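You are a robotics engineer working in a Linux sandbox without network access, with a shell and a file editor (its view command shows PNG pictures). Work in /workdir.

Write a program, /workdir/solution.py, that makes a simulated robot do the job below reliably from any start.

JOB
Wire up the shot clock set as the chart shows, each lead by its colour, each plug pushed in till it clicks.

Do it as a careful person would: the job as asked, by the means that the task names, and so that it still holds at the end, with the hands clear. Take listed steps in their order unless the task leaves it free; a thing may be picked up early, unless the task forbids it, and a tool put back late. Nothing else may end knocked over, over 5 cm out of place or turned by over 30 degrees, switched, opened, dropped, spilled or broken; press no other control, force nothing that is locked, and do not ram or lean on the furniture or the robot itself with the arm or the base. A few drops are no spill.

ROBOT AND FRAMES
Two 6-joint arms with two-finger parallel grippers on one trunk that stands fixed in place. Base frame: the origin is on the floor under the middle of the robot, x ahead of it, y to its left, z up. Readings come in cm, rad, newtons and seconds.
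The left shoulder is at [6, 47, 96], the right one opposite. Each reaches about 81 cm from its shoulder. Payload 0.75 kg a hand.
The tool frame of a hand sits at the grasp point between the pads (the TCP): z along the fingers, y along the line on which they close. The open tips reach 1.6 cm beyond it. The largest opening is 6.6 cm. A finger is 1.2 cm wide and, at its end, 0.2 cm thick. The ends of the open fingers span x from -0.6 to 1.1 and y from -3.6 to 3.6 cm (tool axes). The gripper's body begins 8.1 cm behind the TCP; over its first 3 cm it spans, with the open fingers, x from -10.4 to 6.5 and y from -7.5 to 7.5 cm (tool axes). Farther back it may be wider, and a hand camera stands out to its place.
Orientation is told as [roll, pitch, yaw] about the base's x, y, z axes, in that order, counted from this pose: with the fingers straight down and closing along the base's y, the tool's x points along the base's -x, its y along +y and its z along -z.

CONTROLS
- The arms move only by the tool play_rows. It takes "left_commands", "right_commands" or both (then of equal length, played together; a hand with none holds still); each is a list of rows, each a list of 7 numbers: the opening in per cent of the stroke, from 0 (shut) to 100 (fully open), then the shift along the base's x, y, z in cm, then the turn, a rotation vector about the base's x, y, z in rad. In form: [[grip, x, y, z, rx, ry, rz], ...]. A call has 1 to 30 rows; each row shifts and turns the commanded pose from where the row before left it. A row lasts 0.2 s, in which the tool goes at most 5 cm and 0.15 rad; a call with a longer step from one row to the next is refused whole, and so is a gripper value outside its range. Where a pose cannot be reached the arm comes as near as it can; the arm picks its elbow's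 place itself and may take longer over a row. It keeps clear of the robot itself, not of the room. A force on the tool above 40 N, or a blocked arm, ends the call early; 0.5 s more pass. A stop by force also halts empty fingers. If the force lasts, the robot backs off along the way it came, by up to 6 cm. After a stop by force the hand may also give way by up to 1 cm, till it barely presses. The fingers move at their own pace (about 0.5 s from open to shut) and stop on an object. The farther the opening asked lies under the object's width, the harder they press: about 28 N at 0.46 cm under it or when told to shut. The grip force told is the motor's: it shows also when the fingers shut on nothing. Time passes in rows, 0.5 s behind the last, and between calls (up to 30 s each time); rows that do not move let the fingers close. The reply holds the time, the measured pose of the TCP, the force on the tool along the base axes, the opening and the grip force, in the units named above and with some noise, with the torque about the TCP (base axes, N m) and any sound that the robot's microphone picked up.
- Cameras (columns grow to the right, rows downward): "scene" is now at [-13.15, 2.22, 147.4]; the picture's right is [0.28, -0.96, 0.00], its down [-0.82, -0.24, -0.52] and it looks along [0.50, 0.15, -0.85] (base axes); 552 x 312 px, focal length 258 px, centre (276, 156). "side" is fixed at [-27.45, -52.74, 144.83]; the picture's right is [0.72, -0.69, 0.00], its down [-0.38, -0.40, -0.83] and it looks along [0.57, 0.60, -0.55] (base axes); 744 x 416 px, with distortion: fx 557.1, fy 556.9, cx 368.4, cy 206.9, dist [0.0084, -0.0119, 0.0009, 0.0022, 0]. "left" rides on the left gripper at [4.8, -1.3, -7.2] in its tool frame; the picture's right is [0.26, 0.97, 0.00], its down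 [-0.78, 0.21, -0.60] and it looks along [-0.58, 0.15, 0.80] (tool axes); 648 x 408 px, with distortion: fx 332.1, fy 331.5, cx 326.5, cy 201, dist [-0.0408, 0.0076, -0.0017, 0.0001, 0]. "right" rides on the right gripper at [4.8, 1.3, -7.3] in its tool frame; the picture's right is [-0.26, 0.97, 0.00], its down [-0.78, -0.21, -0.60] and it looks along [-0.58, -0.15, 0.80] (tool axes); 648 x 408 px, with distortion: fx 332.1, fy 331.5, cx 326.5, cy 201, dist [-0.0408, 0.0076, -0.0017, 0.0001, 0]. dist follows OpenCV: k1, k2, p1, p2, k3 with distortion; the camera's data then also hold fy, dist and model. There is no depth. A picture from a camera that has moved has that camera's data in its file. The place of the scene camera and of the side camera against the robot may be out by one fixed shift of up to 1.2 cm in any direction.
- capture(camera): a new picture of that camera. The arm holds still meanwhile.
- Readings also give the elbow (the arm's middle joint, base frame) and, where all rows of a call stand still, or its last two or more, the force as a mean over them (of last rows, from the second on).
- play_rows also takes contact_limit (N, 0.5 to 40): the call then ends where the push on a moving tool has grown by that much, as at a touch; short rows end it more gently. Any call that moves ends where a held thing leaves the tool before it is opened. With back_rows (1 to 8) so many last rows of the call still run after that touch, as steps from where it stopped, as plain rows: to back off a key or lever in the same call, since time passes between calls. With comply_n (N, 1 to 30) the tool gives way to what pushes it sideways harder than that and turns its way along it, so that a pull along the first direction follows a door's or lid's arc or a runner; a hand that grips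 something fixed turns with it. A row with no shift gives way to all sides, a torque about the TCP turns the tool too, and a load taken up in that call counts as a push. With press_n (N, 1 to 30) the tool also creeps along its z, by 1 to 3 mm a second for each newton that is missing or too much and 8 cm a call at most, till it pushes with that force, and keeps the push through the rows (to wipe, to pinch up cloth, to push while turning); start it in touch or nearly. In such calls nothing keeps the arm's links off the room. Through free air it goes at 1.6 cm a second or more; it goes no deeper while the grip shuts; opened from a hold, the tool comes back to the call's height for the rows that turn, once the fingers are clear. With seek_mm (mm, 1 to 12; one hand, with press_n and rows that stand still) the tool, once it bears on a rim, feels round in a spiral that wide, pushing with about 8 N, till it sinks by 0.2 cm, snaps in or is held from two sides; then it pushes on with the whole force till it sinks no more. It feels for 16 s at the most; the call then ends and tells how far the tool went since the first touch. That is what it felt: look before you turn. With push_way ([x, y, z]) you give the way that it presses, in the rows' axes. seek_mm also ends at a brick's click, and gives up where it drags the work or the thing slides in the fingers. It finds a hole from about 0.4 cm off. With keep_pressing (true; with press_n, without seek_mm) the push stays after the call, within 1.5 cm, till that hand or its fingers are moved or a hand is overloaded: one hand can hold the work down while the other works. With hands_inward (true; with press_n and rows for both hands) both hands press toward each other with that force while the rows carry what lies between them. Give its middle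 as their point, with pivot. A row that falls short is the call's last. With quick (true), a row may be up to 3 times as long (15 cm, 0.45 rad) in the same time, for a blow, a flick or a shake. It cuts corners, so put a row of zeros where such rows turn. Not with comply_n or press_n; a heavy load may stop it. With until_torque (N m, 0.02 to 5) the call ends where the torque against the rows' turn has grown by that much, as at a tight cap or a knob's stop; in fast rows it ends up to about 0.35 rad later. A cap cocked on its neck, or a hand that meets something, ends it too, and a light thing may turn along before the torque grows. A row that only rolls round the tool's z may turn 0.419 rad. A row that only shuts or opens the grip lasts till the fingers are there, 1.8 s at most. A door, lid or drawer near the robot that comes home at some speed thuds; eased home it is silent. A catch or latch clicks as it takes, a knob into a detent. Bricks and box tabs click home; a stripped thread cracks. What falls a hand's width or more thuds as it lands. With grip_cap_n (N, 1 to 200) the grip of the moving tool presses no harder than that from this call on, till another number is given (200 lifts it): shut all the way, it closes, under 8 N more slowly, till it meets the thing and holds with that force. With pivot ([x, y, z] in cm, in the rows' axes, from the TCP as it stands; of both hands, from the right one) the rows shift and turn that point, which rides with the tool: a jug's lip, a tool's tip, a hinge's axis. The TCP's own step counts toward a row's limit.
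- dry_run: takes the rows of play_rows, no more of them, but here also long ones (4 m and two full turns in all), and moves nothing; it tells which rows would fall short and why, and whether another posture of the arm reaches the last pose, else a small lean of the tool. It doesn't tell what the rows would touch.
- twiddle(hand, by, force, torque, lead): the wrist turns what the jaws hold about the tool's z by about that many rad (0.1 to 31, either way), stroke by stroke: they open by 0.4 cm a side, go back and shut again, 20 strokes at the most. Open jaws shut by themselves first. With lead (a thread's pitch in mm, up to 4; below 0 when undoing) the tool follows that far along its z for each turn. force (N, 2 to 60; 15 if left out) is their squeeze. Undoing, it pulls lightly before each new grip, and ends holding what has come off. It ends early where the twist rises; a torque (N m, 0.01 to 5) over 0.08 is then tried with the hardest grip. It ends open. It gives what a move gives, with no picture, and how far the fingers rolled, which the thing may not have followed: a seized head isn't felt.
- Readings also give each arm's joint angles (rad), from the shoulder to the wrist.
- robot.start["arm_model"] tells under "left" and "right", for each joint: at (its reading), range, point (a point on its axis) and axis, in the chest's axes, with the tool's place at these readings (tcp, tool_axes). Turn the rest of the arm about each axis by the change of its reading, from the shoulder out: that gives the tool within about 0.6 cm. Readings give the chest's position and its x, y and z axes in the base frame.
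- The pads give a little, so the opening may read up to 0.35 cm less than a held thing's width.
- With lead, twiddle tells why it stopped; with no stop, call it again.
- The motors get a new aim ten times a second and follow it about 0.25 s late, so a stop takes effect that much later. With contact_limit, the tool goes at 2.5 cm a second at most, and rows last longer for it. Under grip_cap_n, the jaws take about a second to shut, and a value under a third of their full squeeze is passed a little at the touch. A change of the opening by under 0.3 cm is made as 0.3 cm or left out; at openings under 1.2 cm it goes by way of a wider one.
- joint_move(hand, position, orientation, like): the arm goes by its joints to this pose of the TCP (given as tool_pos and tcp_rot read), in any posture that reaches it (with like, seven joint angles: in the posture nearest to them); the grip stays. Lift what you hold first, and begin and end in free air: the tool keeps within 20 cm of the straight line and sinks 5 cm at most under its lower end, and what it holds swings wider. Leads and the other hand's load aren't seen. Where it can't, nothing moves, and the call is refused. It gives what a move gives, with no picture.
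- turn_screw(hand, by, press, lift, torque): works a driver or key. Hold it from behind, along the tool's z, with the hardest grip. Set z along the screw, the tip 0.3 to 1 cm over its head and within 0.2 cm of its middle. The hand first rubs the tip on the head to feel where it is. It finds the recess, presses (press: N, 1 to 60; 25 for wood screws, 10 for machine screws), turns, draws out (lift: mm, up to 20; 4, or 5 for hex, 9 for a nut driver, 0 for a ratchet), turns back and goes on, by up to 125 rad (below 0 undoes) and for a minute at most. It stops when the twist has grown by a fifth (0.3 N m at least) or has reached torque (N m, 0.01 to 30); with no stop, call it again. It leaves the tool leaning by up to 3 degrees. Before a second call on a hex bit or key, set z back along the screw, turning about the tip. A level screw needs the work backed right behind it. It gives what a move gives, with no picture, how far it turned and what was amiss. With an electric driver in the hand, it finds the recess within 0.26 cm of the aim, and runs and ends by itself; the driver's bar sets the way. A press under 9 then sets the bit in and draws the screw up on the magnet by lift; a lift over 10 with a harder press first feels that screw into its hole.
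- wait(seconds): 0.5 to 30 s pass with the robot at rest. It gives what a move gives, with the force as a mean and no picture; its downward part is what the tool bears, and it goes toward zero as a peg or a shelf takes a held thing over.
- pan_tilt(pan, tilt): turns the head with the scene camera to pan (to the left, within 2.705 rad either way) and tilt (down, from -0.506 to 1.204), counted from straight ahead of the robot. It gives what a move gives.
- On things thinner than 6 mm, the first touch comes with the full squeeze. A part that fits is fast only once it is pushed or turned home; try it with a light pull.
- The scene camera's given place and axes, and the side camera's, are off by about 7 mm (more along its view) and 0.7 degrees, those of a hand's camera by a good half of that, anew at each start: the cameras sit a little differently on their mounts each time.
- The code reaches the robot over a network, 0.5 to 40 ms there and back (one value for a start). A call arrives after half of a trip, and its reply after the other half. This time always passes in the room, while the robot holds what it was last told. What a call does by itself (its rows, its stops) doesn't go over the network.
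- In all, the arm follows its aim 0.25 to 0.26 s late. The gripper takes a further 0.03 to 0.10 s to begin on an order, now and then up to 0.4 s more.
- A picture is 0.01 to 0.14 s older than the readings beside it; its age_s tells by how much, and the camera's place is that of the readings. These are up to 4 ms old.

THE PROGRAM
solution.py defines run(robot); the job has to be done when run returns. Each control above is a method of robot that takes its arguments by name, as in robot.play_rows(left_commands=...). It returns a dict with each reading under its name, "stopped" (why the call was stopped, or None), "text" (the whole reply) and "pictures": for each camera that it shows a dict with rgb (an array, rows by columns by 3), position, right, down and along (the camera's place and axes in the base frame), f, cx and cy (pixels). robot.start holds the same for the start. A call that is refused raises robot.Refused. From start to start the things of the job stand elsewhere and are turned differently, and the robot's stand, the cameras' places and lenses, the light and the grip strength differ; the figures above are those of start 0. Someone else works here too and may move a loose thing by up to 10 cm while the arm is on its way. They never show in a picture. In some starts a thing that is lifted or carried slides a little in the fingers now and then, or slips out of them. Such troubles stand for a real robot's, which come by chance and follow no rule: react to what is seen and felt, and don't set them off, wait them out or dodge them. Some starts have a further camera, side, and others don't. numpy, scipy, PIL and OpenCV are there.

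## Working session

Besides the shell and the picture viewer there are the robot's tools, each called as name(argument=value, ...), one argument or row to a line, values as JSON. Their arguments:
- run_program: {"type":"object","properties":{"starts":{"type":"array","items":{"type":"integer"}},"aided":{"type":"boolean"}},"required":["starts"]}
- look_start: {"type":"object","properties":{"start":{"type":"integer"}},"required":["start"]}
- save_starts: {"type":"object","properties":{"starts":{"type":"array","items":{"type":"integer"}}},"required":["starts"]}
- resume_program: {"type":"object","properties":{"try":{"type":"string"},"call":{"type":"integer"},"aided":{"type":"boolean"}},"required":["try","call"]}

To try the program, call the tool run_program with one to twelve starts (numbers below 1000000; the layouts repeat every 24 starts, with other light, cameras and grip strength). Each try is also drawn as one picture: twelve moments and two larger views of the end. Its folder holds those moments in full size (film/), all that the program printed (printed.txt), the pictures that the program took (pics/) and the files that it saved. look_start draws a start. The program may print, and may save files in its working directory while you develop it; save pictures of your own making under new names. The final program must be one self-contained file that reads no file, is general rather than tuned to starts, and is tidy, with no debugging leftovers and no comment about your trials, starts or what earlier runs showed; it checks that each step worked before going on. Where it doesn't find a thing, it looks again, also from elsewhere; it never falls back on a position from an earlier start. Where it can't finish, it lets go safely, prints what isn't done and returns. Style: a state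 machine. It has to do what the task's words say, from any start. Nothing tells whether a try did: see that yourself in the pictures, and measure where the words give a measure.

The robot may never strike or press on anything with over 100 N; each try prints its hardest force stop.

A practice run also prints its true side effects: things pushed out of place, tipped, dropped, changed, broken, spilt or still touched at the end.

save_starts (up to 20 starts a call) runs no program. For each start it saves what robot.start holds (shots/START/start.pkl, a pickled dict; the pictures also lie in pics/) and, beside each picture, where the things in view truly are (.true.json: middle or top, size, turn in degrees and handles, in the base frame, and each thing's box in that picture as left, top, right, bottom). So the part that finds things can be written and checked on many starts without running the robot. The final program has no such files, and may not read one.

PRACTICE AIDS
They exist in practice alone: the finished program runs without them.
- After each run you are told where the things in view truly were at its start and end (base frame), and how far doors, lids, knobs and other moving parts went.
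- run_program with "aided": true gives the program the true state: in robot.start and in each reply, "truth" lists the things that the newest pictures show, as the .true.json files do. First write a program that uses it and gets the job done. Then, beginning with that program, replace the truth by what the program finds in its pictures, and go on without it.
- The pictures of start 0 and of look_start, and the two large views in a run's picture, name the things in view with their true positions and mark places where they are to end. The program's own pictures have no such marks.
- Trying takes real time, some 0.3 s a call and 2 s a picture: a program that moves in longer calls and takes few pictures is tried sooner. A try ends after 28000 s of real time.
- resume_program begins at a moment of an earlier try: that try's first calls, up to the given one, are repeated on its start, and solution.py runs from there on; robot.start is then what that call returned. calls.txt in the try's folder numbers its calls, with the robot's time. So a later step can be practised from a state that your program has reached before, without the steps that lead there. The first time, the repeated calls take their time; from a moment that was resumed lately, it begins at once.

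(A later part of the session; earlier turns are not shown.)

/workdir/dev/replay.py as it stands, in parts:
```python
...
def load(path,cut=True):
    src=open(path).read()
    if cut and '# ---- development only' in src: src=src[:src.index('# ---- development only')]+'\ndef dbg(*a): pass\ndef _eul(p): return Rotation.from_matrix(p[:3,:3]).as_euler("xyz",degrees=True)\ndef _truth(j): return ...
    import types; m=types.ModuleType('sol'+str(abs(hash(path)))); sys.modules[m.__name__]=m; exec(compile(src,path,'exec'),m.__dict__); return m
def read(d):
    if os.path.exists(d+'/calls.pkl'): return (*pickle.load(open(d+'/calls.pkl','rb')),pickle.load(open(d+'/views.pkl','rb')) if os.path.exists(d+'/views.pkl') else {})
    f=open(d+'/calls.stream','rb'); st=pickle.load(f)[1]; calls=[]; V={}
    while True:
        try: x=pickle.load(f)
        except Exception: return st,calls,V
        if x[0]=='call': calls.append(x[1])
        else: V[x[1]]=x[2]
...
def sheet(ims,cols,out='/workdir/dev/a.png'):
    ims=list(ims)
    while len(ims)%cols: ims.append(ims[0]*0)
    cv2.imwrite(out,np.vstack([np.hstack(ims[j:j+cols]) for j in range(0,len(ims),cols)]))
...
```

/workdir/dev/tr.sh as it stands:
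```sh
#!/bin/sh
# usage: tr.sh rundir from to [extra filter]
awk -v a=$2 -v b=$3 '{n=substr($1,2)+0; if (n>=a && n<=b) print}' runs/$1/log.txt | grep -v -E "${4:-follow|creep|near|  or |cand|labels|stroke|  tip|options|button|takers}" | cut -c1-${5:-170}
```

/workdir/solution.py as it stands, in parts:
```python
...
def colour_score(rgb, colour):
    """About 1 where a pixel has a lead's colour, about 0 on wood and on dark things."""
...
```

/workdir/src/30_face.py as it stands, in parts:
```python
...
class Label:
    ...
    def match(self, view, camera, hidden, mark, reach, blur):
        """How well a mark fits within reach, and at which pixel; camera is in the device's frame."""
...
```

```bash
cd /workdir && sh dev/tr.sh 027_start58 0 360 | head -90; cat runs/027_start58/printed.txt | tail -30 | cut -c1-400; ls runs/027_start58/film runs/027_start58/pics | head -30
```

```text
#0 LOCATE None left
#4 SURVEY None left
#25 CHOOSE None right
#25 SEARCH console SWITCH right
#27 SCOUT console SWITCH right
#29 GRASP console SWITCH right
#31     replan 0.68 [30.0, 0.0, 0.0, -1.9, 3.0] True
#34     plug [ 46.32 -12.82  75.02] [ 4.06  0.26 84.93]
#39     closed 1.32
#41     hold [ 3.08  0.01 -0.12] [ 0.58 -0.45 -0.05] 1.32
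#41 CARRY console SWITCH right
#41     twist 0.49 -6.0
#44     hold [ 3.07  0.04 -0.1 ] [ 0.27 -0.52  0.23] 1.33
#47 DOCK console SWITCH right
#51     hold [ 3.03  0.01 -0.09] [ 0.59 -0.33 -0.12] 1.32
#54     hold [ 3.02  0.01 -0.09] [-1.06 -0.31 -0.11] 1.32
#63 SEAT console SWITCH right
#71     hold [2.74 0.01 0.13] [-0.94 -0.73 -0.4 ] 1.32
#76 HEARD snap
#77 RELEASE console SWITCH right
#82     depth seen [ 3.03 -0.02  0.08]
#83 CHOOSE console SWITCH right
#83 SEARCH arrow INPUT right
#86 SCOUT arrow INPUT left
#86       spot [ 31.17 -14.03  73.7 ] -60 2.69 0.01
#88 GRASP arrow INPUT left
#90     replan 5.01 [30.0, 0.0, 0.0, -1.9, 3.0] False
#93     plug [46.48 31.45 73.71] [-8.96 -0.46 85.27]
#98     closed 1.32
#100     hold [2.92 0.02 0.  ] [4.13 0.8  0.1 ] 1.32
#100 STAGE arrow INPUT left
#100       spot [34.17 -2.03 73.7 ] 0 2.21 0.0
#102     hold [ 2.91  0.04 -0.  ] [-0.53  1.1   0.49] 1.33
#108 CHOOSE arrow INPUT left
#108 SEARCH arrow INPUT left
#126 SCOUT arrow INPUT left
#126       spot [35.67 -0.53 73.7 ] 0 2.82 0.03
#128 GRASP arrow INPUT left
#130     replan 5.09 [30.0, -12.0, 0.0, -1.9, 3.0] False
#133     plug [50.67 30.72 73.81] [ 4.9   0.5  73.94]
#138     closed 1.38
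#140     hold [ 3.04  0.01 -0.12] [9.41 0.27 0.18] 1.38
#140 STAGE arrow INPUT left
#140       spot [40.17 -0.53 73.7 ] 0 3.2 0.03
#142     hold [ 3.08  0.04 -0.09] [ 5.24 -0.52  0.49] 1.35
#148 CHOOSE arrow INPUT left
#148 SEARCH arrow INPUT left
#150 SCOUT arrow INPUT left
#153 GRASP arrow INPUT right
#155     replan 3.22 [30.0, 12.0, 0.0, -1.1, 3.0] True
#158     plug [38.73  1.7  73.95] [-20.99   1.19   9.24]
#163     closed 1.36
#165     hold [ 2.47 -0.01 -0.1 ] [ 8.55 -0.99 -0.31] 1.36
#165 CARRY arrow INPUT right
#165     twist 0.73 -21.0
#167     hold [ 2.46  0.01 -0.04] [11.01 -1.54 -0.1 ] 1.36
#170 DOCK arrow INPUT right
#174     hold [ 2.36 -0.   -0.08] [10.72 -0.35 -0.37] 1.36
#177     hold [ 2.39 -0.02 -0.07] [ 6.52 -0.69 -0.41] 1.36
#183 SEAT arrow INPUT right
#191     hold [ 2.45 -0.    0.01] [ 2.84 -1.74 -0.24] 1.33
#195 HEARD snap
#196 RELEASE arrow INPUT right
#201     depth seen [ 3.05 -0.01  0.09]
#202 CHOOSE arrow INPUT right
#202 SEARCH console CLOCK right
#205 SCOUT console CLOCK left
#205       spot [35.15  4.86 73.7 ] 20 2.64 0.06
#207 GRASP console CLOCK left
#209     replan 5.01 [30.0, 0.0, 0.0, -1.9, 3.0] False
#212     plug [33.73 27.26 73.79] [-2.82 -0.14 65.72]
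#217     closed 1.32
#219     hold [ 3.09  0.03 -0.01] [-0.61 -0.16  0.28] 1.32
#219 STAGE console CLOCK left
#219       spot [36.65 -1.14 73.7 ] 0 1.55 0.02
#221     hold [ 3.03  0.04 -0.03] [0.81 0.51 0.48] 1.33
#227 CHOOSE console CLOCK left
#227 SEARCH console CLOCK left
#229 SCOUT console CLOCK left
#232 GRASP console CLOCK right
#234     replan 1.11 [30.0, 0.0, 0.0, -1.9, 3.0] True
#237     plug [36.28 -2.3  73.85] [ 1.9   4.03 -6.69]
#242     closed 1.33
#244     hold [ 3.08 -0.   -0.02] [-3.59 -0.67 -0.21] 1.33
#244 CARRY console CLOCK right
#244     twist 0.9 3.0
#246     hold [3.12 0.02 0.03] [ 0.25 -1.46  0.08] 1.32
#249 DOCK console CLOCK right
#253     hold [ 3.05 -0.02  0.02] [ 0.01 -0.92 -0.55] 1.32
#256     hold [3.08 0.   0.01] [-3.16 -0.98 -0.1 ] 1.32
search, console ARROW: no yellow plug is found that can be gripped
search, console ARROW: no yellow plug is found that can be gripped
search, console ARROW: no yellow plug is found that can be gripped
search, console ARROW: no yellow plug is found that can be gripped
runs/027_start58/film:
00_0s.png
01_39s.png
02_91s.png
03_131s.png
04_190s.png
05_307s.png
06_431s.png
07_671s.png
08_787s.png
09_927s.png
10_1144s.png
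11_1321s.png

runs/027_start58/pics:
000_left.json
000_left.png
000_right.json
000_right.png
000_scene.json
000_scene.png
000_side.json
000_side.png
005_scene.json
005_scene.png
007_left.json
007_left.png
010_left.json
010_left.png
012_left.json
```

View /workdir/runs/027_start58/film.png

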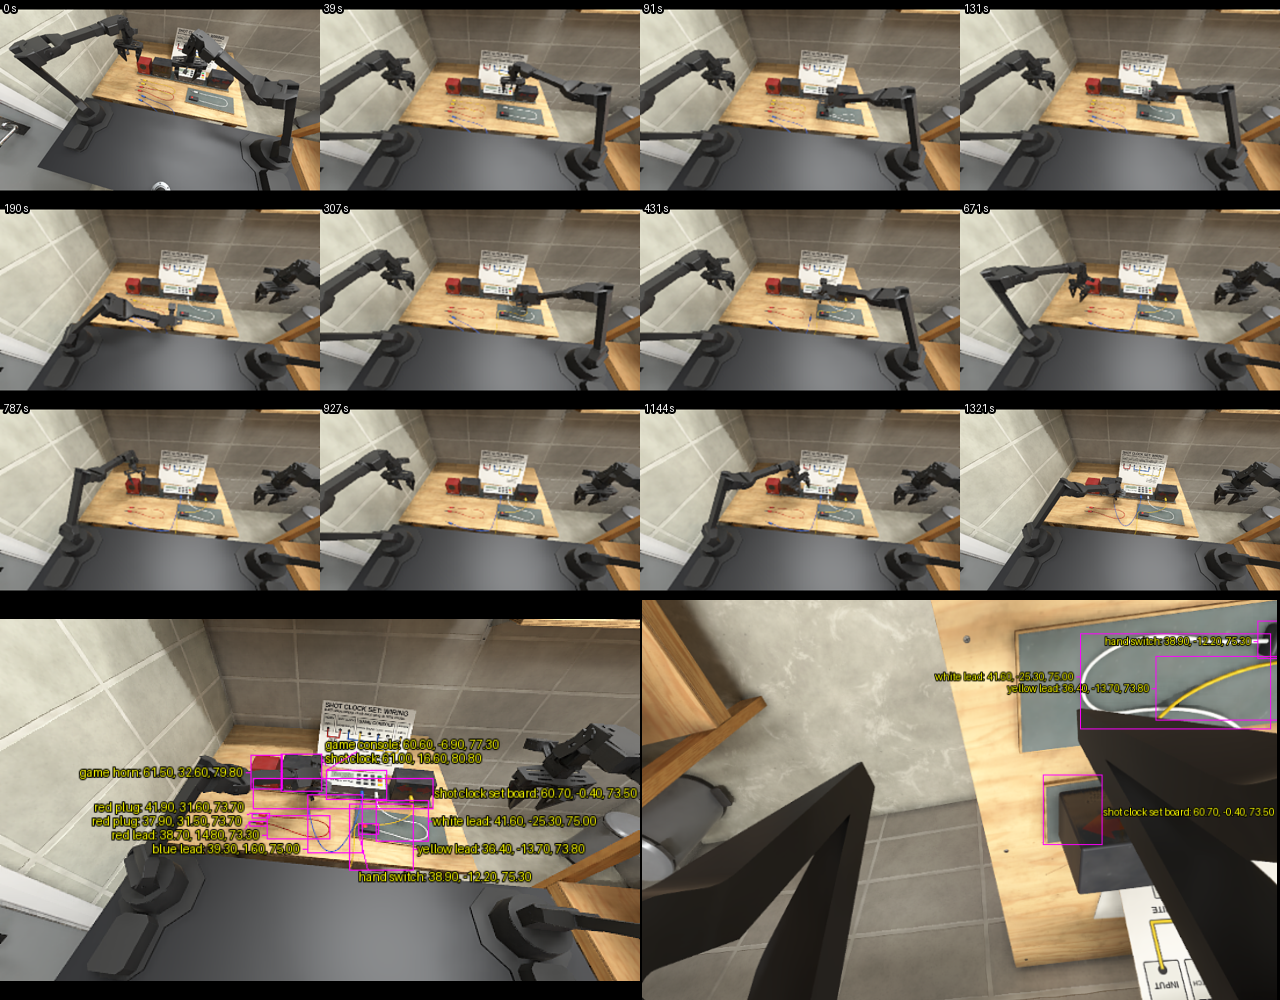

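```bash
cd /workdir && sed -n 84,156p runs/027_start58/calls.txt | grep -n capture | cut -c1-100; ls runs/027_start58/pics/*.png | sed 's/.*\///' | tr '\n' ' ' | cut -c1-900; cat > dev/pp.py <<'EOF'
import sys,cv2,numpy as np,glob,os
d,cols,sc,a,b=sys.argv[1],int(sys.argv[2]),float(sys.argv[3]),int(sys.argv[4]),int(sys.argv[5]); ims=[]
for f in sorted(glob.glob(d+'/pics/*.png')):
    n=int(os.path.basename(f).split('_')[0])
    if a<=n<=b:
        im=cv2.imread(f)
        if 'left' in f or 'right' in f: im=np.ascontiguousarray(im[::-1,::-1])
        im=cv2.resize(cv2.resize(im,(648,408)),None,fx=sc,fy=sc,interpolation=cv2.INTER_AREA); cv2.putText(im,os.path.basename(f)[:-4],(5,15),0,0.5,(0,255,255),1); ims.append(im)
while len(ims)%cols: ims.append(ims[0]*0)
cv2.imwrite('/workdir/dev/a.png',np.vstack([np.hstack(ims[j:j+cols]) for j in range(0,len(ims),cols)]))
EOF
```

```text
3:86 160.1 s capture
5:88 165.6 s capture
7:90 169.6 s capture
10:93 172.4 s capture
17:100 180.1 s capture
19:102 185.9 s capture
27:110 199.1 s capture
29:112 200.9 s capture
31:114 203.1 s capture
34:117 210.9 s capture
37:120 218.3 s capture
40:123 225.2 s capture
43:126 231.3 s capture
45:128 236.3 s capture
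47:130 240.8 s capture
50:133 243.5 s capture
57:140 251.1 s capture
59:142 257.4 s capture
67:150 270.4 s capture
70:153 279.3 s capture
72:155 282.9 s capture
000_left.png 000_right.png 000_scene.png 000_side.png 005_scene.png 007_left.png 010_left.png 012_left.png 015_left.png 017_left.png 021_right.png 024_right.png 026_right.png 029_right.png 031_right.png 034_right.png 037_right.png 040_right.png 043_right.png 052_right.png 056_right.png 064_right.png 068_right.png 089_right.png 103_right.png 108_left.png 110_left.png 113_left.png 116_left.png 124_left.png 126_left.png 135_left.png 138_left.png 140_left.png 143_right.png 147_left.png 150_right.png 154_left.png 156_left.png 159_left.png 162_left.png 169_left.png 172_left.png 180_left.png 184_right.png 186_right.png 189_right.png 197_right.png 199_right.png 207_right.png 210_right.png 226_right.png 237_right.png 241_left.png 244_left.png 246_left.png 249_left.png 256_left.png 259_left.png 267_left.png 271_right.png 273_right.png 276_right.png 283_right.png 285_right.png 293_right.png 296_rig
```

```bash
cd /workdir && python3 dev/pp.py runs/027_start58 4 0.55 108 186
```

```text
(no output)
```

View /workdir/dev/a.png

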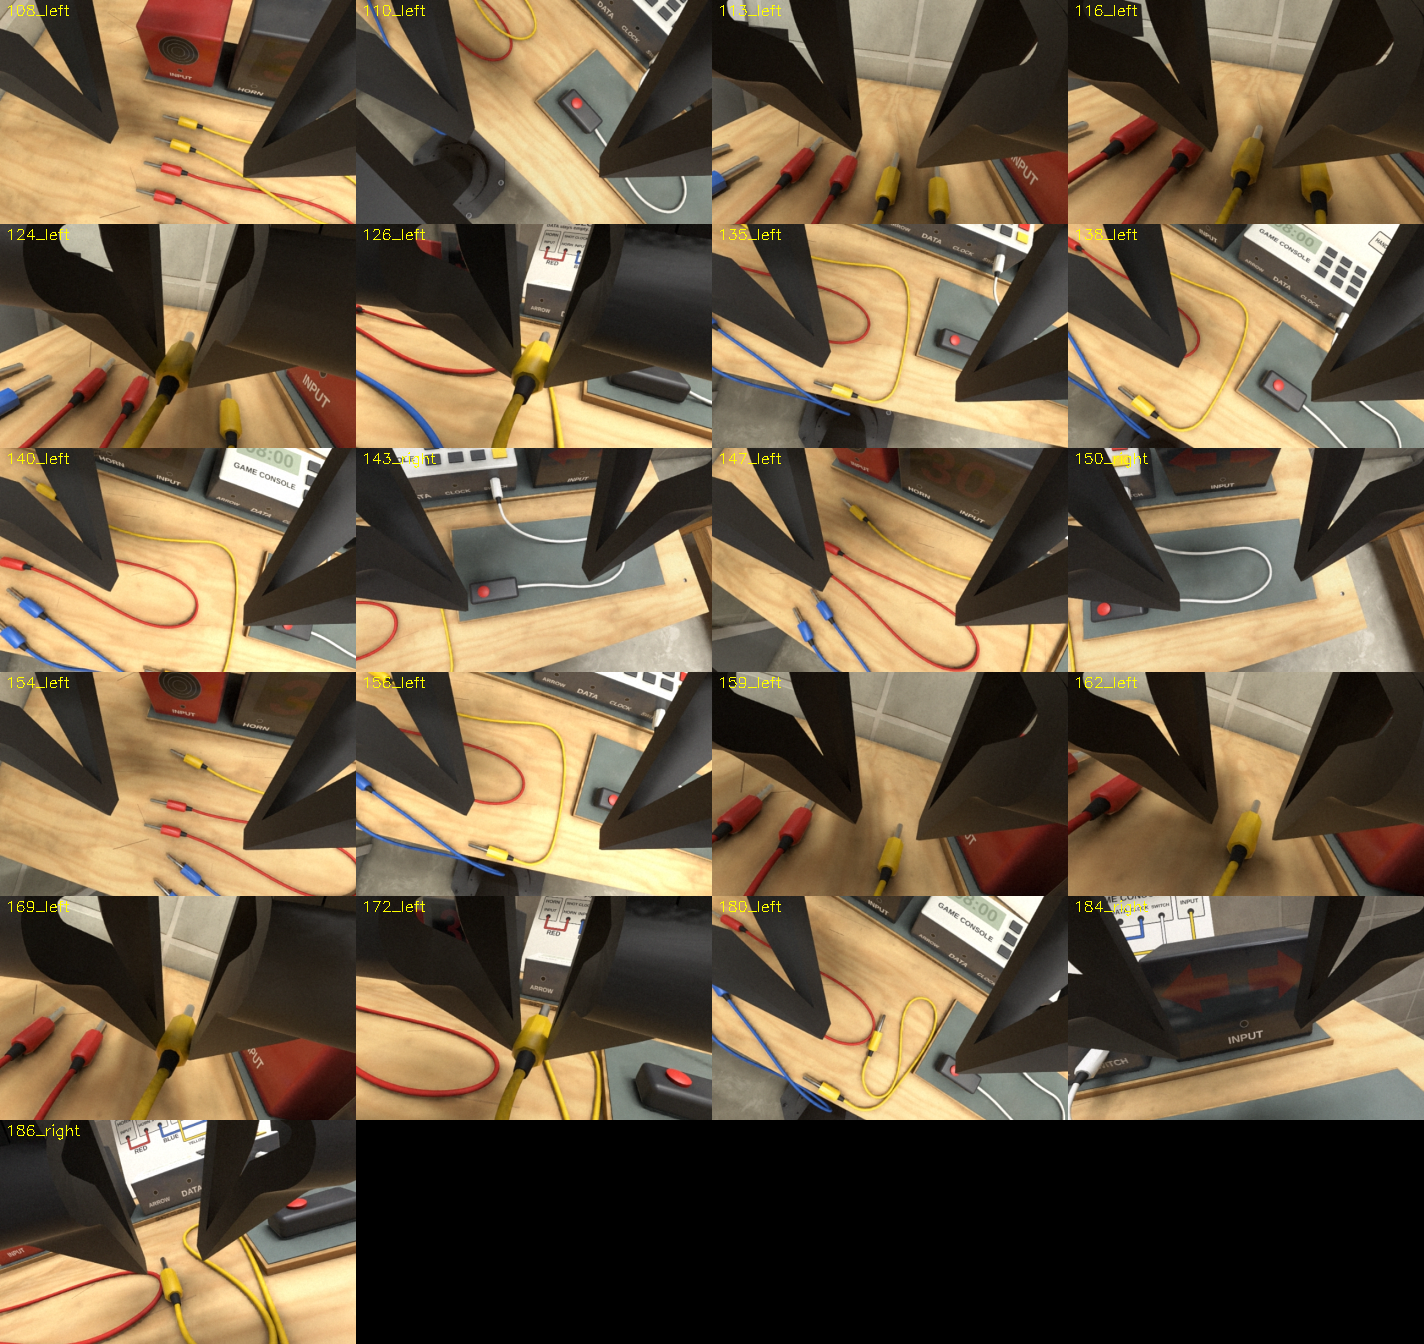

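```bash
cd /workdir && sh dev/tr.sh 027_start58 108 127 "follow|creep" 200 | head -40; cat > dev/stg.py <<'EOF'
import sys,re,glob
for d in sys.argv[1:]:
    L=open(d+'/log.txt').read().split('\n'); last=None
    for i,l in enumerate(L):
        if re.match(r'#\d+ +plug \[',l): last=l
        if ' STAGE ' in l:
            sp=next((x for x in L[i:i+6] if ' spot ' in x),None)
            c=[x for x in L[i:i+60]]
            j=next((k for k,x in enumerate(c) if 'SEARCH' in x),None)
            cands=[re.sub(r'.*?\[','[',x,1) for x in c[j or 0:(j or 0)+8] if ' cand ' in x][:2]
            f=lambda s:[round(float(t)) for t in re.findall(r'-?\d+\.?\d*',s)]
            g=lambda s:(lambda v:(v[0],v[1],v[5]))(f(s))
            print(d[-11:],l.split()[0],' '.join(l.split()[2:]),'from',g(last[last.index('['):]),'to',sp and (lambda v:(v[0],v[1],v[3]))(f(sp[sp.index('['):])),'seen',[g(x) for x in cands])
EOF
python3 dev/stg.py $(ls -d runs/02[4-7]*) 2>&1 | cut -c1-170
```

```text
#108 CHOOSE arrow INPUT left
#108 SEARCH arrow INPUT left
#108     takers {('right', 30): 0.62, ('right', 40): 1.32}
#110       button [ 39.27 -10.88  77.2 ]
#112       button [ 39.31 -10.98  77.2 ]
#117       button [ 39.36 -11.1   77.2 ]
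#120       cand 1.61 0 1.0 [50.77 30.61 73.67] [ 3.28  0.43 73.39]
#120     options ('left', 5.08, [30.0, -12.0, 0.0, -1.9, 3.0], False)
#126       cand 1.5 0 0.97 [50.79 30.6  73.72] [-8.66  1.05 73.82]
#126     options ('left', 5.07, [30.0, -12.0, 0.0, -1.9, 3.0], False)
#126 SCOUT arrow INPUT left
#126       spot [35.67 -0.53 73.7 ] 0 2.82 0.03
/workdir/dev/stg.py:10: DeprecationWarning: 'count' is passed as positional argument
  cands=[re.sub(r'.*?\[','[',x,1) for x in c[j or 0:(j or 0)+8] if ' cand ' in x][:2]
Traceback (most recent call last):
  File "/workdir/dev/stg.py", line 13, in <module>
    print(d[-11:],l.split()[0],' '.join(l.split()[2:]),'from',g(last[last.index('['):]),'to',sp and (lambda v:(v[0],v[1],v[3]))(f(sp[sp.index('['):])),'seen',[g(x) for x 
                                                                                                                                                               ~^^^
  File "/workdir/dev/stg.py", line 12, in <lambda>
    g=lambda s:(lambda v:(v[0],v[1],v[5]))(f(s))
               ~~~~~~~~~~~~~~~~~~~~~~~~~~~^^^^^^
  File "/workdir/dev/stg.py", line 12, in <lambda>
    g=lambda s:(lambda v:(v[0],v[1],v[5]))(f(s))
                                    ~^^^
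IndexError: list index out of range
```

```bash
cd /workdir && python3 - <<'EOF'
import cv2,numpy as np,sys
sys.path.insert(0,'dev'); from replay import *
S=load('solution.py')
ims=[]
for n,box in (('135_left',(180,260,300,340)),('138_left',(90,290,210,370)),('156_left',(190,275,310,355)),('180_left',(170,305,290,385))):
    im=cv2.imread('runs/027_start58/pics/%s.png'%n)[::-1,::-1]; c=np.ascontiguousarray(im[box[1]:box[3],box[0]:box[2]])
    s=S.colour_score(c[...,::-1].astype(np.float32),'yellow')
    ims+= [cv2.resize(c,None,fx=3,fy=3,interpolation=cv2.INTER_NEAREST),cv2.resize(np.dstack([s*255]*3).astype(np.uint8),None,fx=3,fy=3,interpolation=cv2.INTER_NEAREST)]
    if n=='135_left': print(c[30:50:2,60,::-1].tolist(), c[10,60,::-1])
sheet(ims,4)
EOF
sed -i 's/g=lambda s:(lambda v:(v\[0\],v\[1\],v\[5\]))(f(s))/g=lambda s:(lambda v:(v[0],v[1],v[-1]))(f(s))/; s/,x,1)/,x,count=1)/' dev/stg.py; python3 dev/stg.py $(ls -d runs/02[4-7]*) 2>&1 | cut -c1-170
```

```text
[[219, 180, 126], [201, 164, 113], [165, 128, 66], [227, 187, 63], [249, 217, 62], [244, 216, 75], [253, 238, 128], [251, 239, 147], [247, 236, 134], [249, 235, 120]] [242 201 139]
/025_start1 #141 arrow INPUT left from (44, 33, 87) to (34, 0, 0) seen [(34, 1, 17)]
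/025_start1 #248 console CLOCK left from (43, 43, 68) to (33, -1, 0) seen [(34, -2, -32)]
026_start24 #95 arrow INPUT left from (40, 35, 57) to (40, 3, 0) seen [(40, 2, -34)]
026_start24 #180 console CLOCK left from (34, 48, 88) to (39, 8, 40) seen [(40, 7, -6)]
026_start24 #275 console ARROW left from (41, 22, 61) to (38, 4, -20) seen [(39, 5, -1)]
026_start24 #315 console ARROW left from (39, 5, -1) to (33, 8, 0) seen [(33, 9, 26)]
026_start24 #355 console ARROW left from (33, 9, 25) to (36, 4, -20) seen [(37, 5, -3)]
026_start24 #395 console ARROW left from (37, 5, -4) to (35, 10, 0) seen [(29, 35, 86)]
026_start24 #437 clock INPUT left from (29, 35, 85) to (34, 17, 0) seen [(35, 17, 9), (26, -3, -173)]
026_start24 #477 clock INPUT left from (34, 17, 8) to (34, 21, 20) seen [(34, 21, 31)]
026_start24 #517 clock INPUT left from (34, 21, 30) to (34, 15, 0) seen [(35, 16, 11), (26, -3, -158)]
026_start24 #557 clock INPUT left from (35, 16, 10) to (34, 20, 0) seen [(23, 38, 88), (27, 38, 87)]
026_start24 #597 horn INPUT left from (27, 38, 87) to (36, 36, 40) seen [(36, 36, 45), (24, 38, 69)]
026_start24 #637 horn INPUT left from (36, 36, 45) to (36, 28, 20) seen [(23, 39, 62), (36, 29, 24)]
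026_start24 #677 horn INPUT left from (36, 29, 24) to (36, 36, 40) seen [(36, 36, 40), (21, 38, -141)]
026_start24 #717 horn INPUT left from (36, 36, 40) to (36, 30, 20) seen [(23, 40, 37), (36, 30, 20)]
026_start24 #757 clock HORN left from (36, 30, 20) to (34, 24, 20) seen [(23, 41, 44), (34, 24, 16)]
026_start24 #797 clock HORN left from (34, 24, 15) to (35, 29, 20) seen [(23, 41, 45), (35, 29, 20)]
026_start24 #837 clock HORN left from (35, 29, 20) to (34, 24, 20) seen [(22, 41, 46), (34, 24, 17)]
026_start24 #877 clock HORN left from (34, 24, 17) to (35, 29, 20) seen [(35, 11, 19)]
026_start24 #917 console ARROW left from (35, 11, 18) to (35, 5, 0) seen [(35, 6, 13)]
026_start24 #957 console ARROW left from (35, 6, 12) to (35, 10, 0) seen [(35, 11, 21)]
026_start24 #997 console ARROW left from (35, 11, 20) to (35, 5, 0) seen [(35, 6, 13)]
026_start24 #1037 console ARROW left from (35, 6, 12) to (35, 10, 0) seen [(35, 21, 40)]
026_start24 #1077 clock INPUT left from (35, 21, 40) to (37, 15, 0) seen [(37, 16, 29)]
026_start24 #1117 clock INPUT left from (37, 16, 29) to (34, 20, 0) seen [(34, 21, 49)]
026_start24 #1157 clock INPUT left from (34, 21, 48) to (37, 15, 0) seen [(37, 16, 28)]
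026_start24 #1197 clock INPUT left from (38, 16, 27) to (34, 20, 0) seen [(23, 41, 48), (35, 29, 20)]
026_start24 #1237 horn INPUT left from (35, 29, 19) to (36, 34, 40) seen [(36, 34, 34), (20, 40, -140)]
026_start24 #1277 horn INPUT left from (36, 34, 34) to (34, 28, 20) seen [(22, 42, 42), (34, 28, 20)]
026_start24 #1317 horn INPUT left from (34, 28, 20) to (36, 36, 40) seen [(36, 35, 35), (20, 40, -137)]
026_start24 #1357 horn INPUT left from (36, 35, 35) to (36, 30, 20) seen [(36, 30, 21), (22, 42, 41)]
026_start24 #1397 clock HORN left from (36, 30, 20) to (35, 26, 20) seen [(21, 43, 49), (35, 26, 18)]
026_start24 #1437 clock HORN left from (35, 26, 17) to (37, 30, 20) seen [(37, 30, 20), (19, 41, -138)]
026_start24 #1477 clock HORN left from (37, 30, 19) to (35, 26, 20) seen [(21, 43, 53), (35, 26, 17)]
026_start24 #1517 clock HORN left from (35, 26, 16) to (34, 29, 20) seen [(35, 11, 20)]
026_start24 #1614 clock INPUT left from (34, 21, 48) to (37, 15, 0) seen [(20, 43, 54), (33, 29, 20)]
026_start24 #1654 horn INPUT left from (33, 29, 20) to (36, 36, 40) seen [(36, 36, 34)]
026_start24 #1694 clock HORN left from (36, 36, 34) to (34, 26, 20) seen []
026_start26 #70 arrow INPUT left from (43, 36, 118) to (35, 2, 20) seen [(46, 38, 122), (46, 38, 122)]
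026_start26 #93 arrow INPUT left from (46, 38, 121) to (38, -1, 20) seen [(36, 6, -174)]
026_start26 #123 arrow INPUT left from (36, 6, -175) to (36, -1, 0) seen [(38, 3, -104), (42, 4, -141)]
026_start26 #144 arrow INPUT left from (38, 4, -101) to (36, -6, -20) seen [(25, 34, 87), (29, 34, 84)]
026_start26 #165 console CLOCK left from (29, 34, 86) to (37, -2, 0) seen [(37, -2, -15)]
026_start26 #246 console ARROW left from (42, 8, -34) to (43, 19, 20) seen [(43, 3, -130), (38, 13, -69)]
026_start26 #284 console ARROW left from (39, 14, -65) to (43, 10, 20) seen [(44, 3, -125), (44, 8, 0)]
026_start26 #306 console ARROW left from (44, 8, -2) to (40, 1, -20) seen [(22, 32, 103)]
026_start26 #506 horn INPUT left from (33, 35, 67) to (43, 35, 40) seen [(43, 36, 41)]
026_start26 #551 horn INPUT left from (43, 36, 42) to (48, 40, 40) seen [(48, 40, 31)]
026_start26 #664 arrow INPUT right from (47, 1, -28) to (39, 0, 20) seen [(48, 3, -100), (43, -1, -33)]
026_start26 #686 arrow INPUT right from (43, -2, -34) to (35, -7, 0) seen [(46, -5, -37), (49, 2, -103)]
026_start26 #705 arrow INPUT right from (46, -5, -36) to None seen []
026_start29 #104 arrow INPUT left from (45, 33, 86) to (34, 0, 0) seen [(32, -2, -11)]
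026_start29 #200 console CLOCK left from (43, 25, 96) to (34, -2, 0) seen [(32, 3, 47)]
026_start29 #323 console ARROW left from (45, 14, 67) to (47, 4, -20) seen [(48, 5, -2)]
026_start29 #363 console ARROW left from (48, 5, -2) to (44, 10, 0) seen [(44, 11, 29)]
026_start29 #448 clock INPUT right from (33, 8, 91) to (39, 5, 0) seen [(36, 8, 86)]
026_start29 #489 clock INPUT left from (36, 8, 86) to (44, 12, 0) seen [(43, 14, 45)]
026_start30 #58 console SWITCH right from (39, -10, 89) to None seen [(39, -9, 46), (17, -23, 66)]
026_start30 #94 console SWITCH right from (39, -9, 47) to (33, -1, 0) seen [(31, 1, 57)]
026_start30 #134 console SWITCH right from (30, 1, 58) to (36, -1, 0) seen [(33, 1, 63)]
026_start30 #166 arrow INPUT left from (37, 40, 80) to (34, 6, 20) seen [(32, 8, 17), (32, 8, 16)]
026_start30 #211 arrow INPUT right from (32, 8, 16) to (40, 3, 20) seen [(34, 2, -47)]
026_start30 #257 arrow INPUT right from (34, 2, -49) to (41, 3, 40) seen [(40, 3, 73)]
026_start30 #297 arrow INPUT right from (40, 3, 73) to (35, 3, 20) seen [(20, 35, 106), (24, 36, 104)]
026_start30 #338 console CLOCK left from (24, 36, 105) to (38, 5, 20) seen [(34, 4, -25), (20, 34, 114)]
026_start30 #380 console CLOCK left from (20, 35, 113) to (38, 1, 0) seen [(38, 0, -23), (30, 8, -65)]
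026_start30 #421 console CLOCK right from (38, 0, -22) to None seen [(40, -8, -25), (31, 9, -28)]
026_start30 #442 console CLOCK left from (31, 9, -30) to (41, 4, 20) seen [(43, 8, 21), (32, 1, -123)]
026_start30 #518 clock INPUT left from (35, 0, -4) to (40, 24, 20) seen [(37, 22, 7), (37, 22, 8)]
026_start30 #714 console SWITCH right from (37, -1, 46) to (39, 4, 20) seen [(38, 4, 34), (67, 4, -88)]
026_start30 #740 console SWITCH right from (38, 5, 33) to (41, 2, 40) seen [(40, 3, 49), (67, -2, -80)]
026_start30 #780 console SWITCH right from (40, 2, 48) to (40, 2, 20) seen [(39, 3, 33), (67, 4, -128)]
026_start30 #820 console SWITCH right from (39, 3, 33) to (41, 2, 40) seen [(32, 2, 63)]
026_start30 #862 arrow INPUT right from (32, 3, 65) to (41, -2, 0) seen [(41, -1, 17)]
026_start30 #902 arrow INPUT right from (41, -1, 16) to (34, 0, 0) seen [(34, 0, 9)]
026_start30 #942 arrow INPUT right from (34, 0, 9) to (34, 4, 20) seen [(34, 5, 36)]
026_start30 #982 arrow INPUT right from (34, 5, 36) to (35, 0, 0) seen []
026_start30 #1022 console CLOCK right from (38, -14, -86) to (34, 4, 20) seen [(34, 2, -17)]
026_start30 #1062 console CLOCK right from (34, 2, -18) to (41, 2, 40) seen [(42, -1, 5)]
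026_start30 #1161 console SWITCH right from (37, 4, 73) to None seen [(33, -4, 0)]
027_start48 #98 arrow INPUT left from (38, 38, 88) to (34, 6, 20) seen [(31, 10, 38)]
027_start48 #175 console CLOCK left from (34, 48, 88) to (39, 7, 40) seen [(40, 5, -8)]
027_start48 #253 console ARROW left from (32, 10, 99) to (38, 11, 20) seen [(37, 12, 54)]
027_start51 #97 arrow INPUT left from (40, 38, 96) to (33, -2, 0) seen [(30, 5, 31)]
027_start52 #98 arrow INPUT left from (42, 40, 76) to (33, 2, 20) seen [(31, 8, 46)]
027_start52 #178 console CLOCK left from (27, 32, 66) to (34, 3, 20) seen [(34, 2, 5), (23, 32, 74)]
027_start55 #99 arrow INPUT left from (40, 38, 91) to (34, 0, 0) seen [(33, 2, 12)]
027_start55 #180 console CLOCK left from (28, 37, 90) to (41, 0, 0) seen [(41, 1, -11)]
027_start56 #96 arrow INPUT left from (41, 32, 89) to (41, -1, 0) seen [(41, -1, -23)]
027_start57 #98 arrow INPUT left from (40, 36, 95) to (35, -2, 0) seen [(31, 4, 58)]
027_start58 #100 arrow INPUT left from (46, 31, 85) to (34, -2, 0) seen []
027_start58 #140 arrow INPUT left from (51, 31, 74) to (40, -1, 0) seen [(39, 2, 9), (32, -5, -24)]
027_start58 #219 console CLOCK left from (34, 27, 66) to (37, -1, 0) seen [(36, -2, -7)]
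027_start59 #97 arrow INPUT left from (41, 34, 89) to (33, -2, 0) seen [(32, 1, 33)]
027_start59 #222 console CLOCK left from (26, 30, 94) to (34, -2, 0) seen [(33, -3, -57)]
027_start60 #96 arrow INPUT left from (34, 38, 91) to (33, 5, 20) seen [(33, 5, -4)]
027_start60 #399 horn INPUT left from (27, 30, 95) to (35, 36, 40) seen [(33, 36, 86), (34, 28, -68)]
027_start60 #425 horn INPUT left from (33, 36, 86) to (35, 41, 60) seen [(34, 36, 61)]
027_start61 #132 arrow INPUT left from (41, 34, 79) to (36, 1, 20) seen [(35, 0, -48), (35, 0, -48)]
027_start62 #95 arrow INPUT left from (40, 37, 91) to (38, -2, 0) seen [(34, 4, 52)]
027_start62 #181 console CLOCK left from (28, 29, 100) to (36, -3, 0) seen [(36, -3, -6)]
027_start63 #96 arrow INPUT left from (44, 35, 89) to (33, -7, -20) seen [(33, -6, -27)]
027_start63 #175 console CLOCK left from (29, 33, 96) to (34, -6, -20) seen [(34, -6, -24)]
027_start63 #256 console ARROW left from (39, 14, 84) to (45, 4, -20) seen [(45, 6, 8)]
027_start63 #280 console ARROW left from (45, 6, 8) to (46, 10, 0) seen [(46, 11, 28)]
027_start63 #304 console ARROW left from (46, 11, 28) to (45, 4, -20) seen [(45, 6, 5)]
```

View /workdir/dev/a.png

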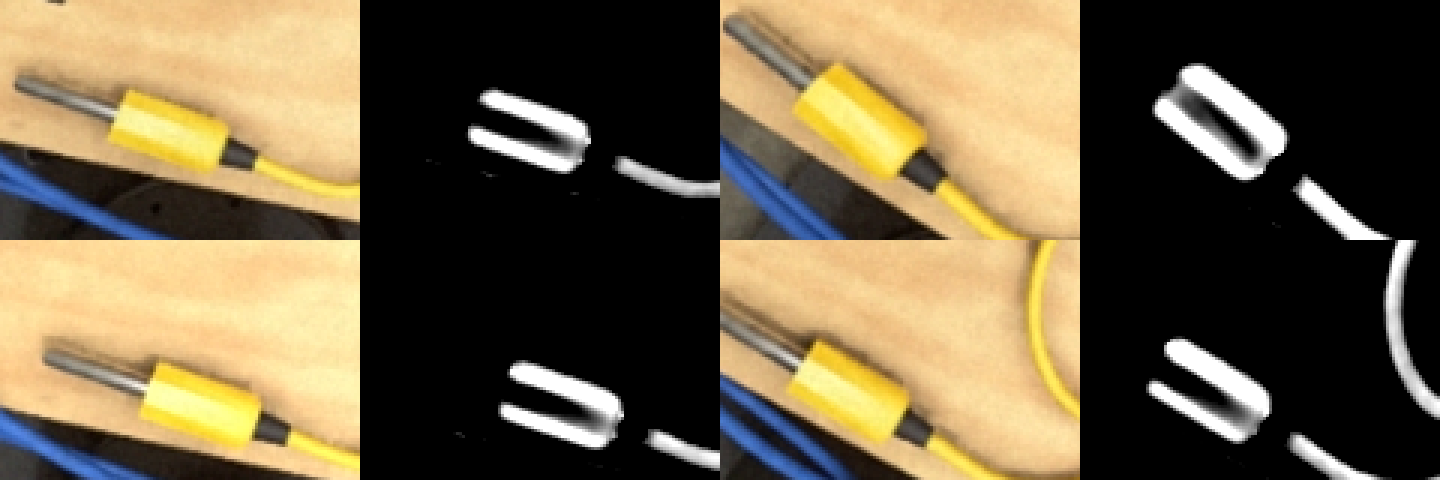

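```bash
cd /workdir && sh dev/tr.sh 027_start63 236 330 "follow|creep|near|  or |labels|stroke|  tip|button|cand" 190; echo; sh dev/tr.sh 027_start61 84 210 "follow|near|  or |labels|stroke|  tip|button|cand|creep" 170
```

```text
#241     options ('left', 4.83, [30.0, 0.0, -12.0, -1.9, 3.0], True) ('right', 9.39, [30.0, -12.0, 0.0, -2.3, 3.0], False)
#241 SCOUT console ARROW right
#244 GRASP console ARROW left
#246     replan 5.72 [30.0, 0.0, -12.0, -1.9, 3.0] True
#249     plug [39.12 13.62 73.77] [10.88  0.37 84.06]
#254     closed 1.33
#256     hold [3.01 0.02 0.32] [-2.01 -1.03  0.43] 1.33
#256 CARRY console ARROW left
#256     twist inf -33.0
#256 STAGE console ARROW left
#256       spot [44.8   4.36 73.7 ] -20 0.42 0.0
#258     hold [3.05 0.03 0.7 ] [ 0.91 -4.27  0.41] 1.33
#264 CHOOSE console ARROW left
#264 SEARCH console ARROW left
#264     takers {('left', 30): 1.99, ('left', 40): 2.27}
#266     options ('left', 2.33, [30.0, 0.0, 0.0, -1.9, 3.0], True) ('right', 7.26, [30.0, 12.0, 0.0, -1.9, 3.0], False)
#266 SCOUT console ARROW left
#268 GRASP console ARROW left
#270     replan 2.37 [30.0, 0.0, 0.0, -1.9, 3.0] True
#273     plug [45.01  5.6  73.84] [-17.92   0.18   8.33]
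#278     closed 1.41
#280     hold [2.83 0.   0.08] [-17.89   0.04   0.2 ] 1.41
#280 CARRY console ARROW left
#280     twist inf -33.0
#280 STAGE console ARROW left
#280       spot [46.29 10.36 73.7 ] 0 0.62 0.0
#282     hold [ 2.83 -0.02  0.09] [-16.97  -0.01  -0.03] 1.41
#288 CHOOSE console ARROW left
#288 SEARCH console ARROW left
#288     takers {('left', 30): 2.0, ('left', 40): 2.28}
#290     options ('left', 2.32, [30.0, 0.0, 0.0, -1.9, 3.0], True) ('right', 8.41, [40.0, 12.0, 0.0, -2.3, 3.0], False)
#290 SCOUT console ARROW left
#292 GRASP console ARROW left
#294     replan 2.37 [30.0, 0.0, 0.0, -1.9, 3.0] True
#297     plug [45.9  11.3  73.84] [-21.25   0.97  28.45]
#302     closed 1.41
#304     hold [3.03 0.01 0.21] [-15.9   -0.95   0.25] 1.41
#304 CARRY console ARROW left
#304     twist inf -33.0
#304 STAGE console ARROW left
#304       spot [44.79  4.36 73.7 ] -20 0.44 0.0
#306     hold [3.04 0.01 0.2 ] [-6.99 -1.07  0.3 ] 1.33
#312 CHOOSE console ARROW left
#312 SEARCH console ARROW left
#312     takers {('left', 30): 2.01, ('left', 40): 2.28}
#314     options ('left', 2.31, [30.0, 0.0, 0.0, -1.9, 3.0], True) ('right', 7.41, [30.0, 12.0, 0.0, -1.9, 3.0], False)
#314 SCOUT console ARROW left
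#316 GRASP console ARROW left
#318     replan 2.33 [30.0, 0.0, 0.0, -1.9, 3.0] True
#321     plug [45.06  5.63 73.86] [-17.     0.35   5.05]
#326     closed 1.41

#85     hold [ 3.13 -0.01  0.08] [-0.52 -0.38 -0.37] 1.32
#88     hold [ 3.19 -0.02  0.07] [-0.25 -0.71 -0.35] 1.32
#96 SEAT console SWITCH right
#104     hold [ 3.01 -0.02  0.16] [ 0.87 -0.64 -0.65] 1.32
#108 HEARD snap
#109 RELEASE console SWITCH right
#114     depth seen [ 3.06 -0.03  0.06]
#115 CHOOSE console SWITCH right
#115 SEARCH arrow INPUT right
#115     takers {('right', 30): 0.76, ('right', 40): 1.44}
#118     options ('left', 4.89, [30.0, 0.0, 0.0, -1.9, 3.0], False)
#118     options ('left', 5.33, [30.0, 0.0, -12.0, -1.9, 3.0], False)
#118 SCOUT arrow INPUT left
#118       spot [34.65 -0.21 73.7 ] 0 3.51 0.09
#120 GRASP arrow INPUT left
#122     replan 5.14 [30.0, 0.0, 0.0, -1.9, 3.0] False
#125     plug [40.69 33.83 73.8 ] [-8.36  0.21 78.58]
#130     closed 1.32
#132     hold [ 2.98 -0.03 -0.02] [ 0.74 -0.35 -0.36] 1.32
#132 STAGE arrow INPUT left
#132       spot [36.15  1.29 73.7 ] 20 2.58 0.0
#134     hold [ 2.93 -0.01 -0.02] [ 0.26  0.06 -0.06] 1.32
#140 CHOOSE arrow INPUT left
#140 SEARCH arrow INPUT left
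#140     takers {('right', 30): 0.76, ('right', 40): 1.44}
#142     options ('left', 6.63, [15.0, 0.0, 0.0, -1.9, 2.3], False) ('right', 4.29, [30.0, 12.0, 0.0, -1.1, 2.3], True)
#144     options ('left', 6.47, [30.0, 0.0, 0.0, -1.9, 2.3], False) ('right', 3.78, [30.0, 12.0, 0.0, -1.9, 2.3], True)
#146     options ('left', 6.62, [15.0, 0.0, 0.0, -1.9, 2.3], False) ('right', 3.99, [30.0, 12.0, 0.0, -1.9, 2.3], True)
#146 SCOUT arrow INPUT left
#149 GRASP arrow INPUT right
#151     replan 3.36 [30.0, 12.0, 0.0, -1.1, 2.3] True
#154     plug [34.83  0.35 73.73] [-18.67   7.39 -51.78]
#158 SETBACK something is in the way of the fingers
#158 RECOVER arrow INPUT right
#160 CHOOSE arrow INPUT right
#160 SEARCH arrow INPUT right
#160     takers {('right', 30): 0.76, ('right', 40): 1.44}
#162     options ('left', 6.66, [15.0, 0.0, 0.0, -1.9, 2.3], False) ('right', 3.77, [30.0, 12.0, 12.0, -2.3, 3.0], True)
#164     options ('left', 6.65, [15.0, 0.0, 0.0, -1.9, 2.3], False) ('right', 3.97, [30.0, 12.0, 12.0, -2.3, 3.0], True)
#166     options ('left', 6.81, [15.0, 0.0, 0.0, -1.9, 2.3], False) ('right', 4.31, [30.0, 12.0, 12.0, -2.3, 3.0], True)
#166 SCOUT arrow INPUT right
#168 GRASP arrow INPUT right
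#170     replan 4.64 [30.0, 12.0, 12.0, -1.9, 3.0] True
#173     plug [34.83  0.57 73.81] [-22.     8.83 -57.09]
#177 SETBACK something is in the way of the fingers
#177 RECOVER arrow INPUT right
#179 CHOOSE arrow INPUT right
#179 SEARCH arrow INPUT right
#179     takers {('right', 30): 0.76, ('right', 40): 1.44}
#183     options ('left', 6.78, [15.0, -12.0, 0.0, -1.9, 2.3], False) ('right', 5.19, [30.0, 24.0, 0.0, -2.3, 1.8], True)
#185     options ('left', 7.34, [15.0, 0.0, 0.0, -2.3, 1.8], False) ('right', 5.57, [30.0, 24.0, 0.0, -2.3, 1.8], True)
#187     options ('left', 6.31, [30.0, -12.0, 0.0, -2.3, 3.0], False) ('right', 5.13, [30.0, 24.0, 0.0, -2.3, 2.3], True)
#187 SCOUT arrow INPUT right
#189 GRASP arrow INPUT right
#191     replan 5.21 [30.0, 24.0, 0.0, -1.9, 1.8] True
#194     plug [34.77  0.52 73.76] [-15.1    9.12 -56.69]
#195 SETBACK something is in the way of the fingers
#195 RECOVER arrow INPUT right
#198 CHOOSE arrow INPUT right
#198 SEARCH console CLOCK right
#198     takers {('right', 30): 0.73, ('right', 40): 1.27, ('right', 15): 2.59}
#201     options ('left', 5.13, [30.0, 12.0, 0.0, -1.9, 3.0], False)
#201     options ('left', 5.18, [30.0, 12.0, 0.0, -1.9, 3.0], False)
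#201 SCOUT console CLOCK left
#201       spot [43.31  0.73 73.7 ] 0 2.4 0.01
#203 GRASP console CLOCK left
#205     replan 5.12 [30.0, 12.0, 0.0, -1.9, 3.0] False
```

```bash
cd /workdir && cat dev/k2.py; sh dev/tr.sh 027_start61 149 196 "near|  or |labels|stroke|  tip|button|cand|options|takers" 150 | grep -E "follow|creep|SETBACK|plug"; ls runs/027_start61/pics/*.png | sed 's/.*\///' | tr '\n' ' ' | cut -c500-1200
```

```text
import pickle,numpy as np,sys,time,json,glob
sys.path.insert(0,'dev')
from replay import *
S=load('solution.py')
for k in range(24):
    st=pickle.load(open('shots/%d/start.pkl'%k,'rb'))
    class R: start=st
    sv=S.Survey(); P=S.Planner(sv); L,Rr=[S.Arm(R,s,sv) for s in ('left','right')]
    T={t['name']:t for f in glob.glob('shots/%d/pics/*.true.json'%k) for t in json.load(open(f))['things']}
    n,y=next((n,y) for n,y in (('game horn',33),('possession arrow',-30),('shot clock',17)) if n in T); t=T[n]; yaw=np.radians(t['yaw']+90)
    p=np.array(t['centre'][:2])-S.turn((0,0,yaw))[:2,:2]@(4.5,y); sv.restart(p); sv.state[5]=yaw
    print(k,p.round(0),round(np.degrees(yaw)),*[' '.join('%s%.1f'%('LR'[int(np.argmin(c))],min(c)) for s in S.WIRING for c in [[P.twist(A,s,S.inverse(S.grip_pose(tilt)))[0] for A in (L,Rr)]])+' |' for tilt in (30,40)])
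#150     follow right 15 [ 73.  55.  50. -25.  79. 137.] miss [ 0.11 -0.09 -0.02] [-0.63 -0.78  1.08  1.44 -1.17 -0.81]
#152     follow right 3 [ 71.  57.  55. -27.  73. 139.] miss [-0.2   0.39 -0.14] [-0.16  0.38 -1.    1.57 -0.1  -1.1 ]
#153     creep right [0.03 0.02 0.1 ] [-0.2  -0.21  0.03  0.58 -0.15 -0.3 ]
#154     plug [34.83  0.35 73.73] [-18.67   7.39 -51.78]
#155     creep right [-0.05  0.34  0.92] [ 0.14 -1.03  0.1   0.13  0.01 -0.16]
#156     creep right [0.21 0.06 0.38] [-0.14 -0.38  0.01 -0.14 -0.06  0.26]
#157     creep right [ 0.02  0.04 -0.02] [ 0.06  0.14 -0.19 -0.21  0.07 -0.01]
#158     creep right [-0.05 -0.34 -0.62] [-0.08  0.56  0.19  0.03  0.04 -0.1 ]
#158 SETBACK something is in the way of the fingers
#160     follow right 4 [ 72.  55.  54. -26.  75. 138.] miss [-0.03  0.03  0.58] [-0.31 -1.09  0.61  1.05 -0.38 -0.37]
#161     follow right 18 [48. 40. 58. 32. 88. 46.] miss [-0.3   0.04  0.13] [ 0.37 -0.18  0.   -0.26  0.32 -0.75]
#163     follow right 4 [55. 42. 50. 16. 95. 58.] miss [-0.16 -0.18 -0.49] [-0.02  0.34  0.44  0.13  0.19 -0.48]
#165     follow right 4 [56. 47. 44. 25. 85. 56.] miss [-0.08 -0.14 -0.05] [-0.   -0.12  0.3  -0.02  0.2  -0.27]
#167     follow right 16 [ 32.  18. 117. -27.  25.  58.] miss [0.28 0.35 0.07] [ 0.51  0.43 -0.68 -1.5   0.23  1.58]
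#169     follow right 15 [ 74.  52.  57. -26.  72. 135.] miss [ 0.34  0.02 -0.29] [-0.71 -0.07  0.34  1.04 -1.26 -0.09]
#171     follow right 3 [ 71.  56.  57. -28.  70. 136.] miss [-0.16  0.22 -0.19] [-0.08  0.08 -0.1   0.92 -0.61 -0.2 ]
#172     creep right [-0.01 -0.09  0.03] [-0.06 -0.   -0.09  0.23  0.29 -0.23]
#173     plug [34.83  0.57 73.81] [-22.     8.83 -57.09]
#174     creep right [0.02 0.36 1.15] [ 0.12 -1.17 -0.04  0.06  0.25 -0.4 ]
#175     creep right [0.09 0.03 0.25] [-0.05 -0.23 -0.02 -0.07  0.05 -0.  ]
#176     creep right [ 0.03 -0.11 -0.27] [-0.1   0.31 -0.08  0.12 -0.   -0.08]
#177     creep right [-0.06 -0.24 -0.67] [-0.04  0.69 -0.02  0.05 -0.03 -0.1 ]
#177 SETBACK something is in the way of the fingers
#179     follow right 4 [ 72.  51.  62. -25.  68. 135.] miss [0.05 0.35 0.75] [-0.05 -0.95  0.24  0.24 -0.71  0.14]
#180     follow right 17 [48. 41. 57. 32. 88. 46.] miss [-0.38 -0.22  0.24] [ 0.32 -0.33  0.04 -0.48  0.99 -0.67]
#182     follow right 4 [55. 42. 50. 16. 95. 58.] miss [ 0.01 -0.36 -0.45] [-0.14  0.22  0.52 -0.24  0.32 -0.03]
#184     follow right 4 [56. 47. 44. 25. 85. 56.] miss [-0.16 -0.09 -0.11] [ 0.12  0.15 -0.12 -0.14  0.52 -0.24]
#186     follow right 9 [40. 33. 70. 20. 96. 42.] miss [-0.17  0.09 -0.03] [ 0.43 -0.02  0.01 -0.44  0.01 -0.18]
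#188     follow right 14 [ 32.  18. 117. -26.  25.  57.] miss [ 0.1   0.06 -0.52] [ 0.38  1.08 -0.44 -1.9   0.24  2.49]
#190     follow right 19 [ 77.  54.  57. -34.  74. 156.] miss [0.24 0.09 0.01] [-0.64 -0.56  0.49  1.19 -1.3   0.02]
#192     follow right 4 [ 73.  52.  66. -32.  63. 156.] miss [0.   0.44 0.62] [-0.16 -0.98  0.35  0.69 -1.17 -0.33]
#193     creep right [ 0.11  0.06 -0.1 ] [-0.22  0.05 -0.01  0.3  -0.5  -0.1 ]
#194     plug [34.77  0.52 73.76] [-15.1    9.12 -56.69]
#195     creep right [-0.07 -0.29 -0.78] [ 0.09  1.2  -0.67 -0.12  0.86  0.3 ]
#195 SETBACK something is in the way of the fingers
png 175_left.png 179_right.png 181_right.png 184_right.png 193_right.png 195_right.png 197_right.png 199_right.png 202_right.png 205_right.png 214_right.png 216_right.png 218_right.png 220_right.png 222_right.png 225_right.png 228_right.png 236_left.png 238_left.png 240_left.png 
```

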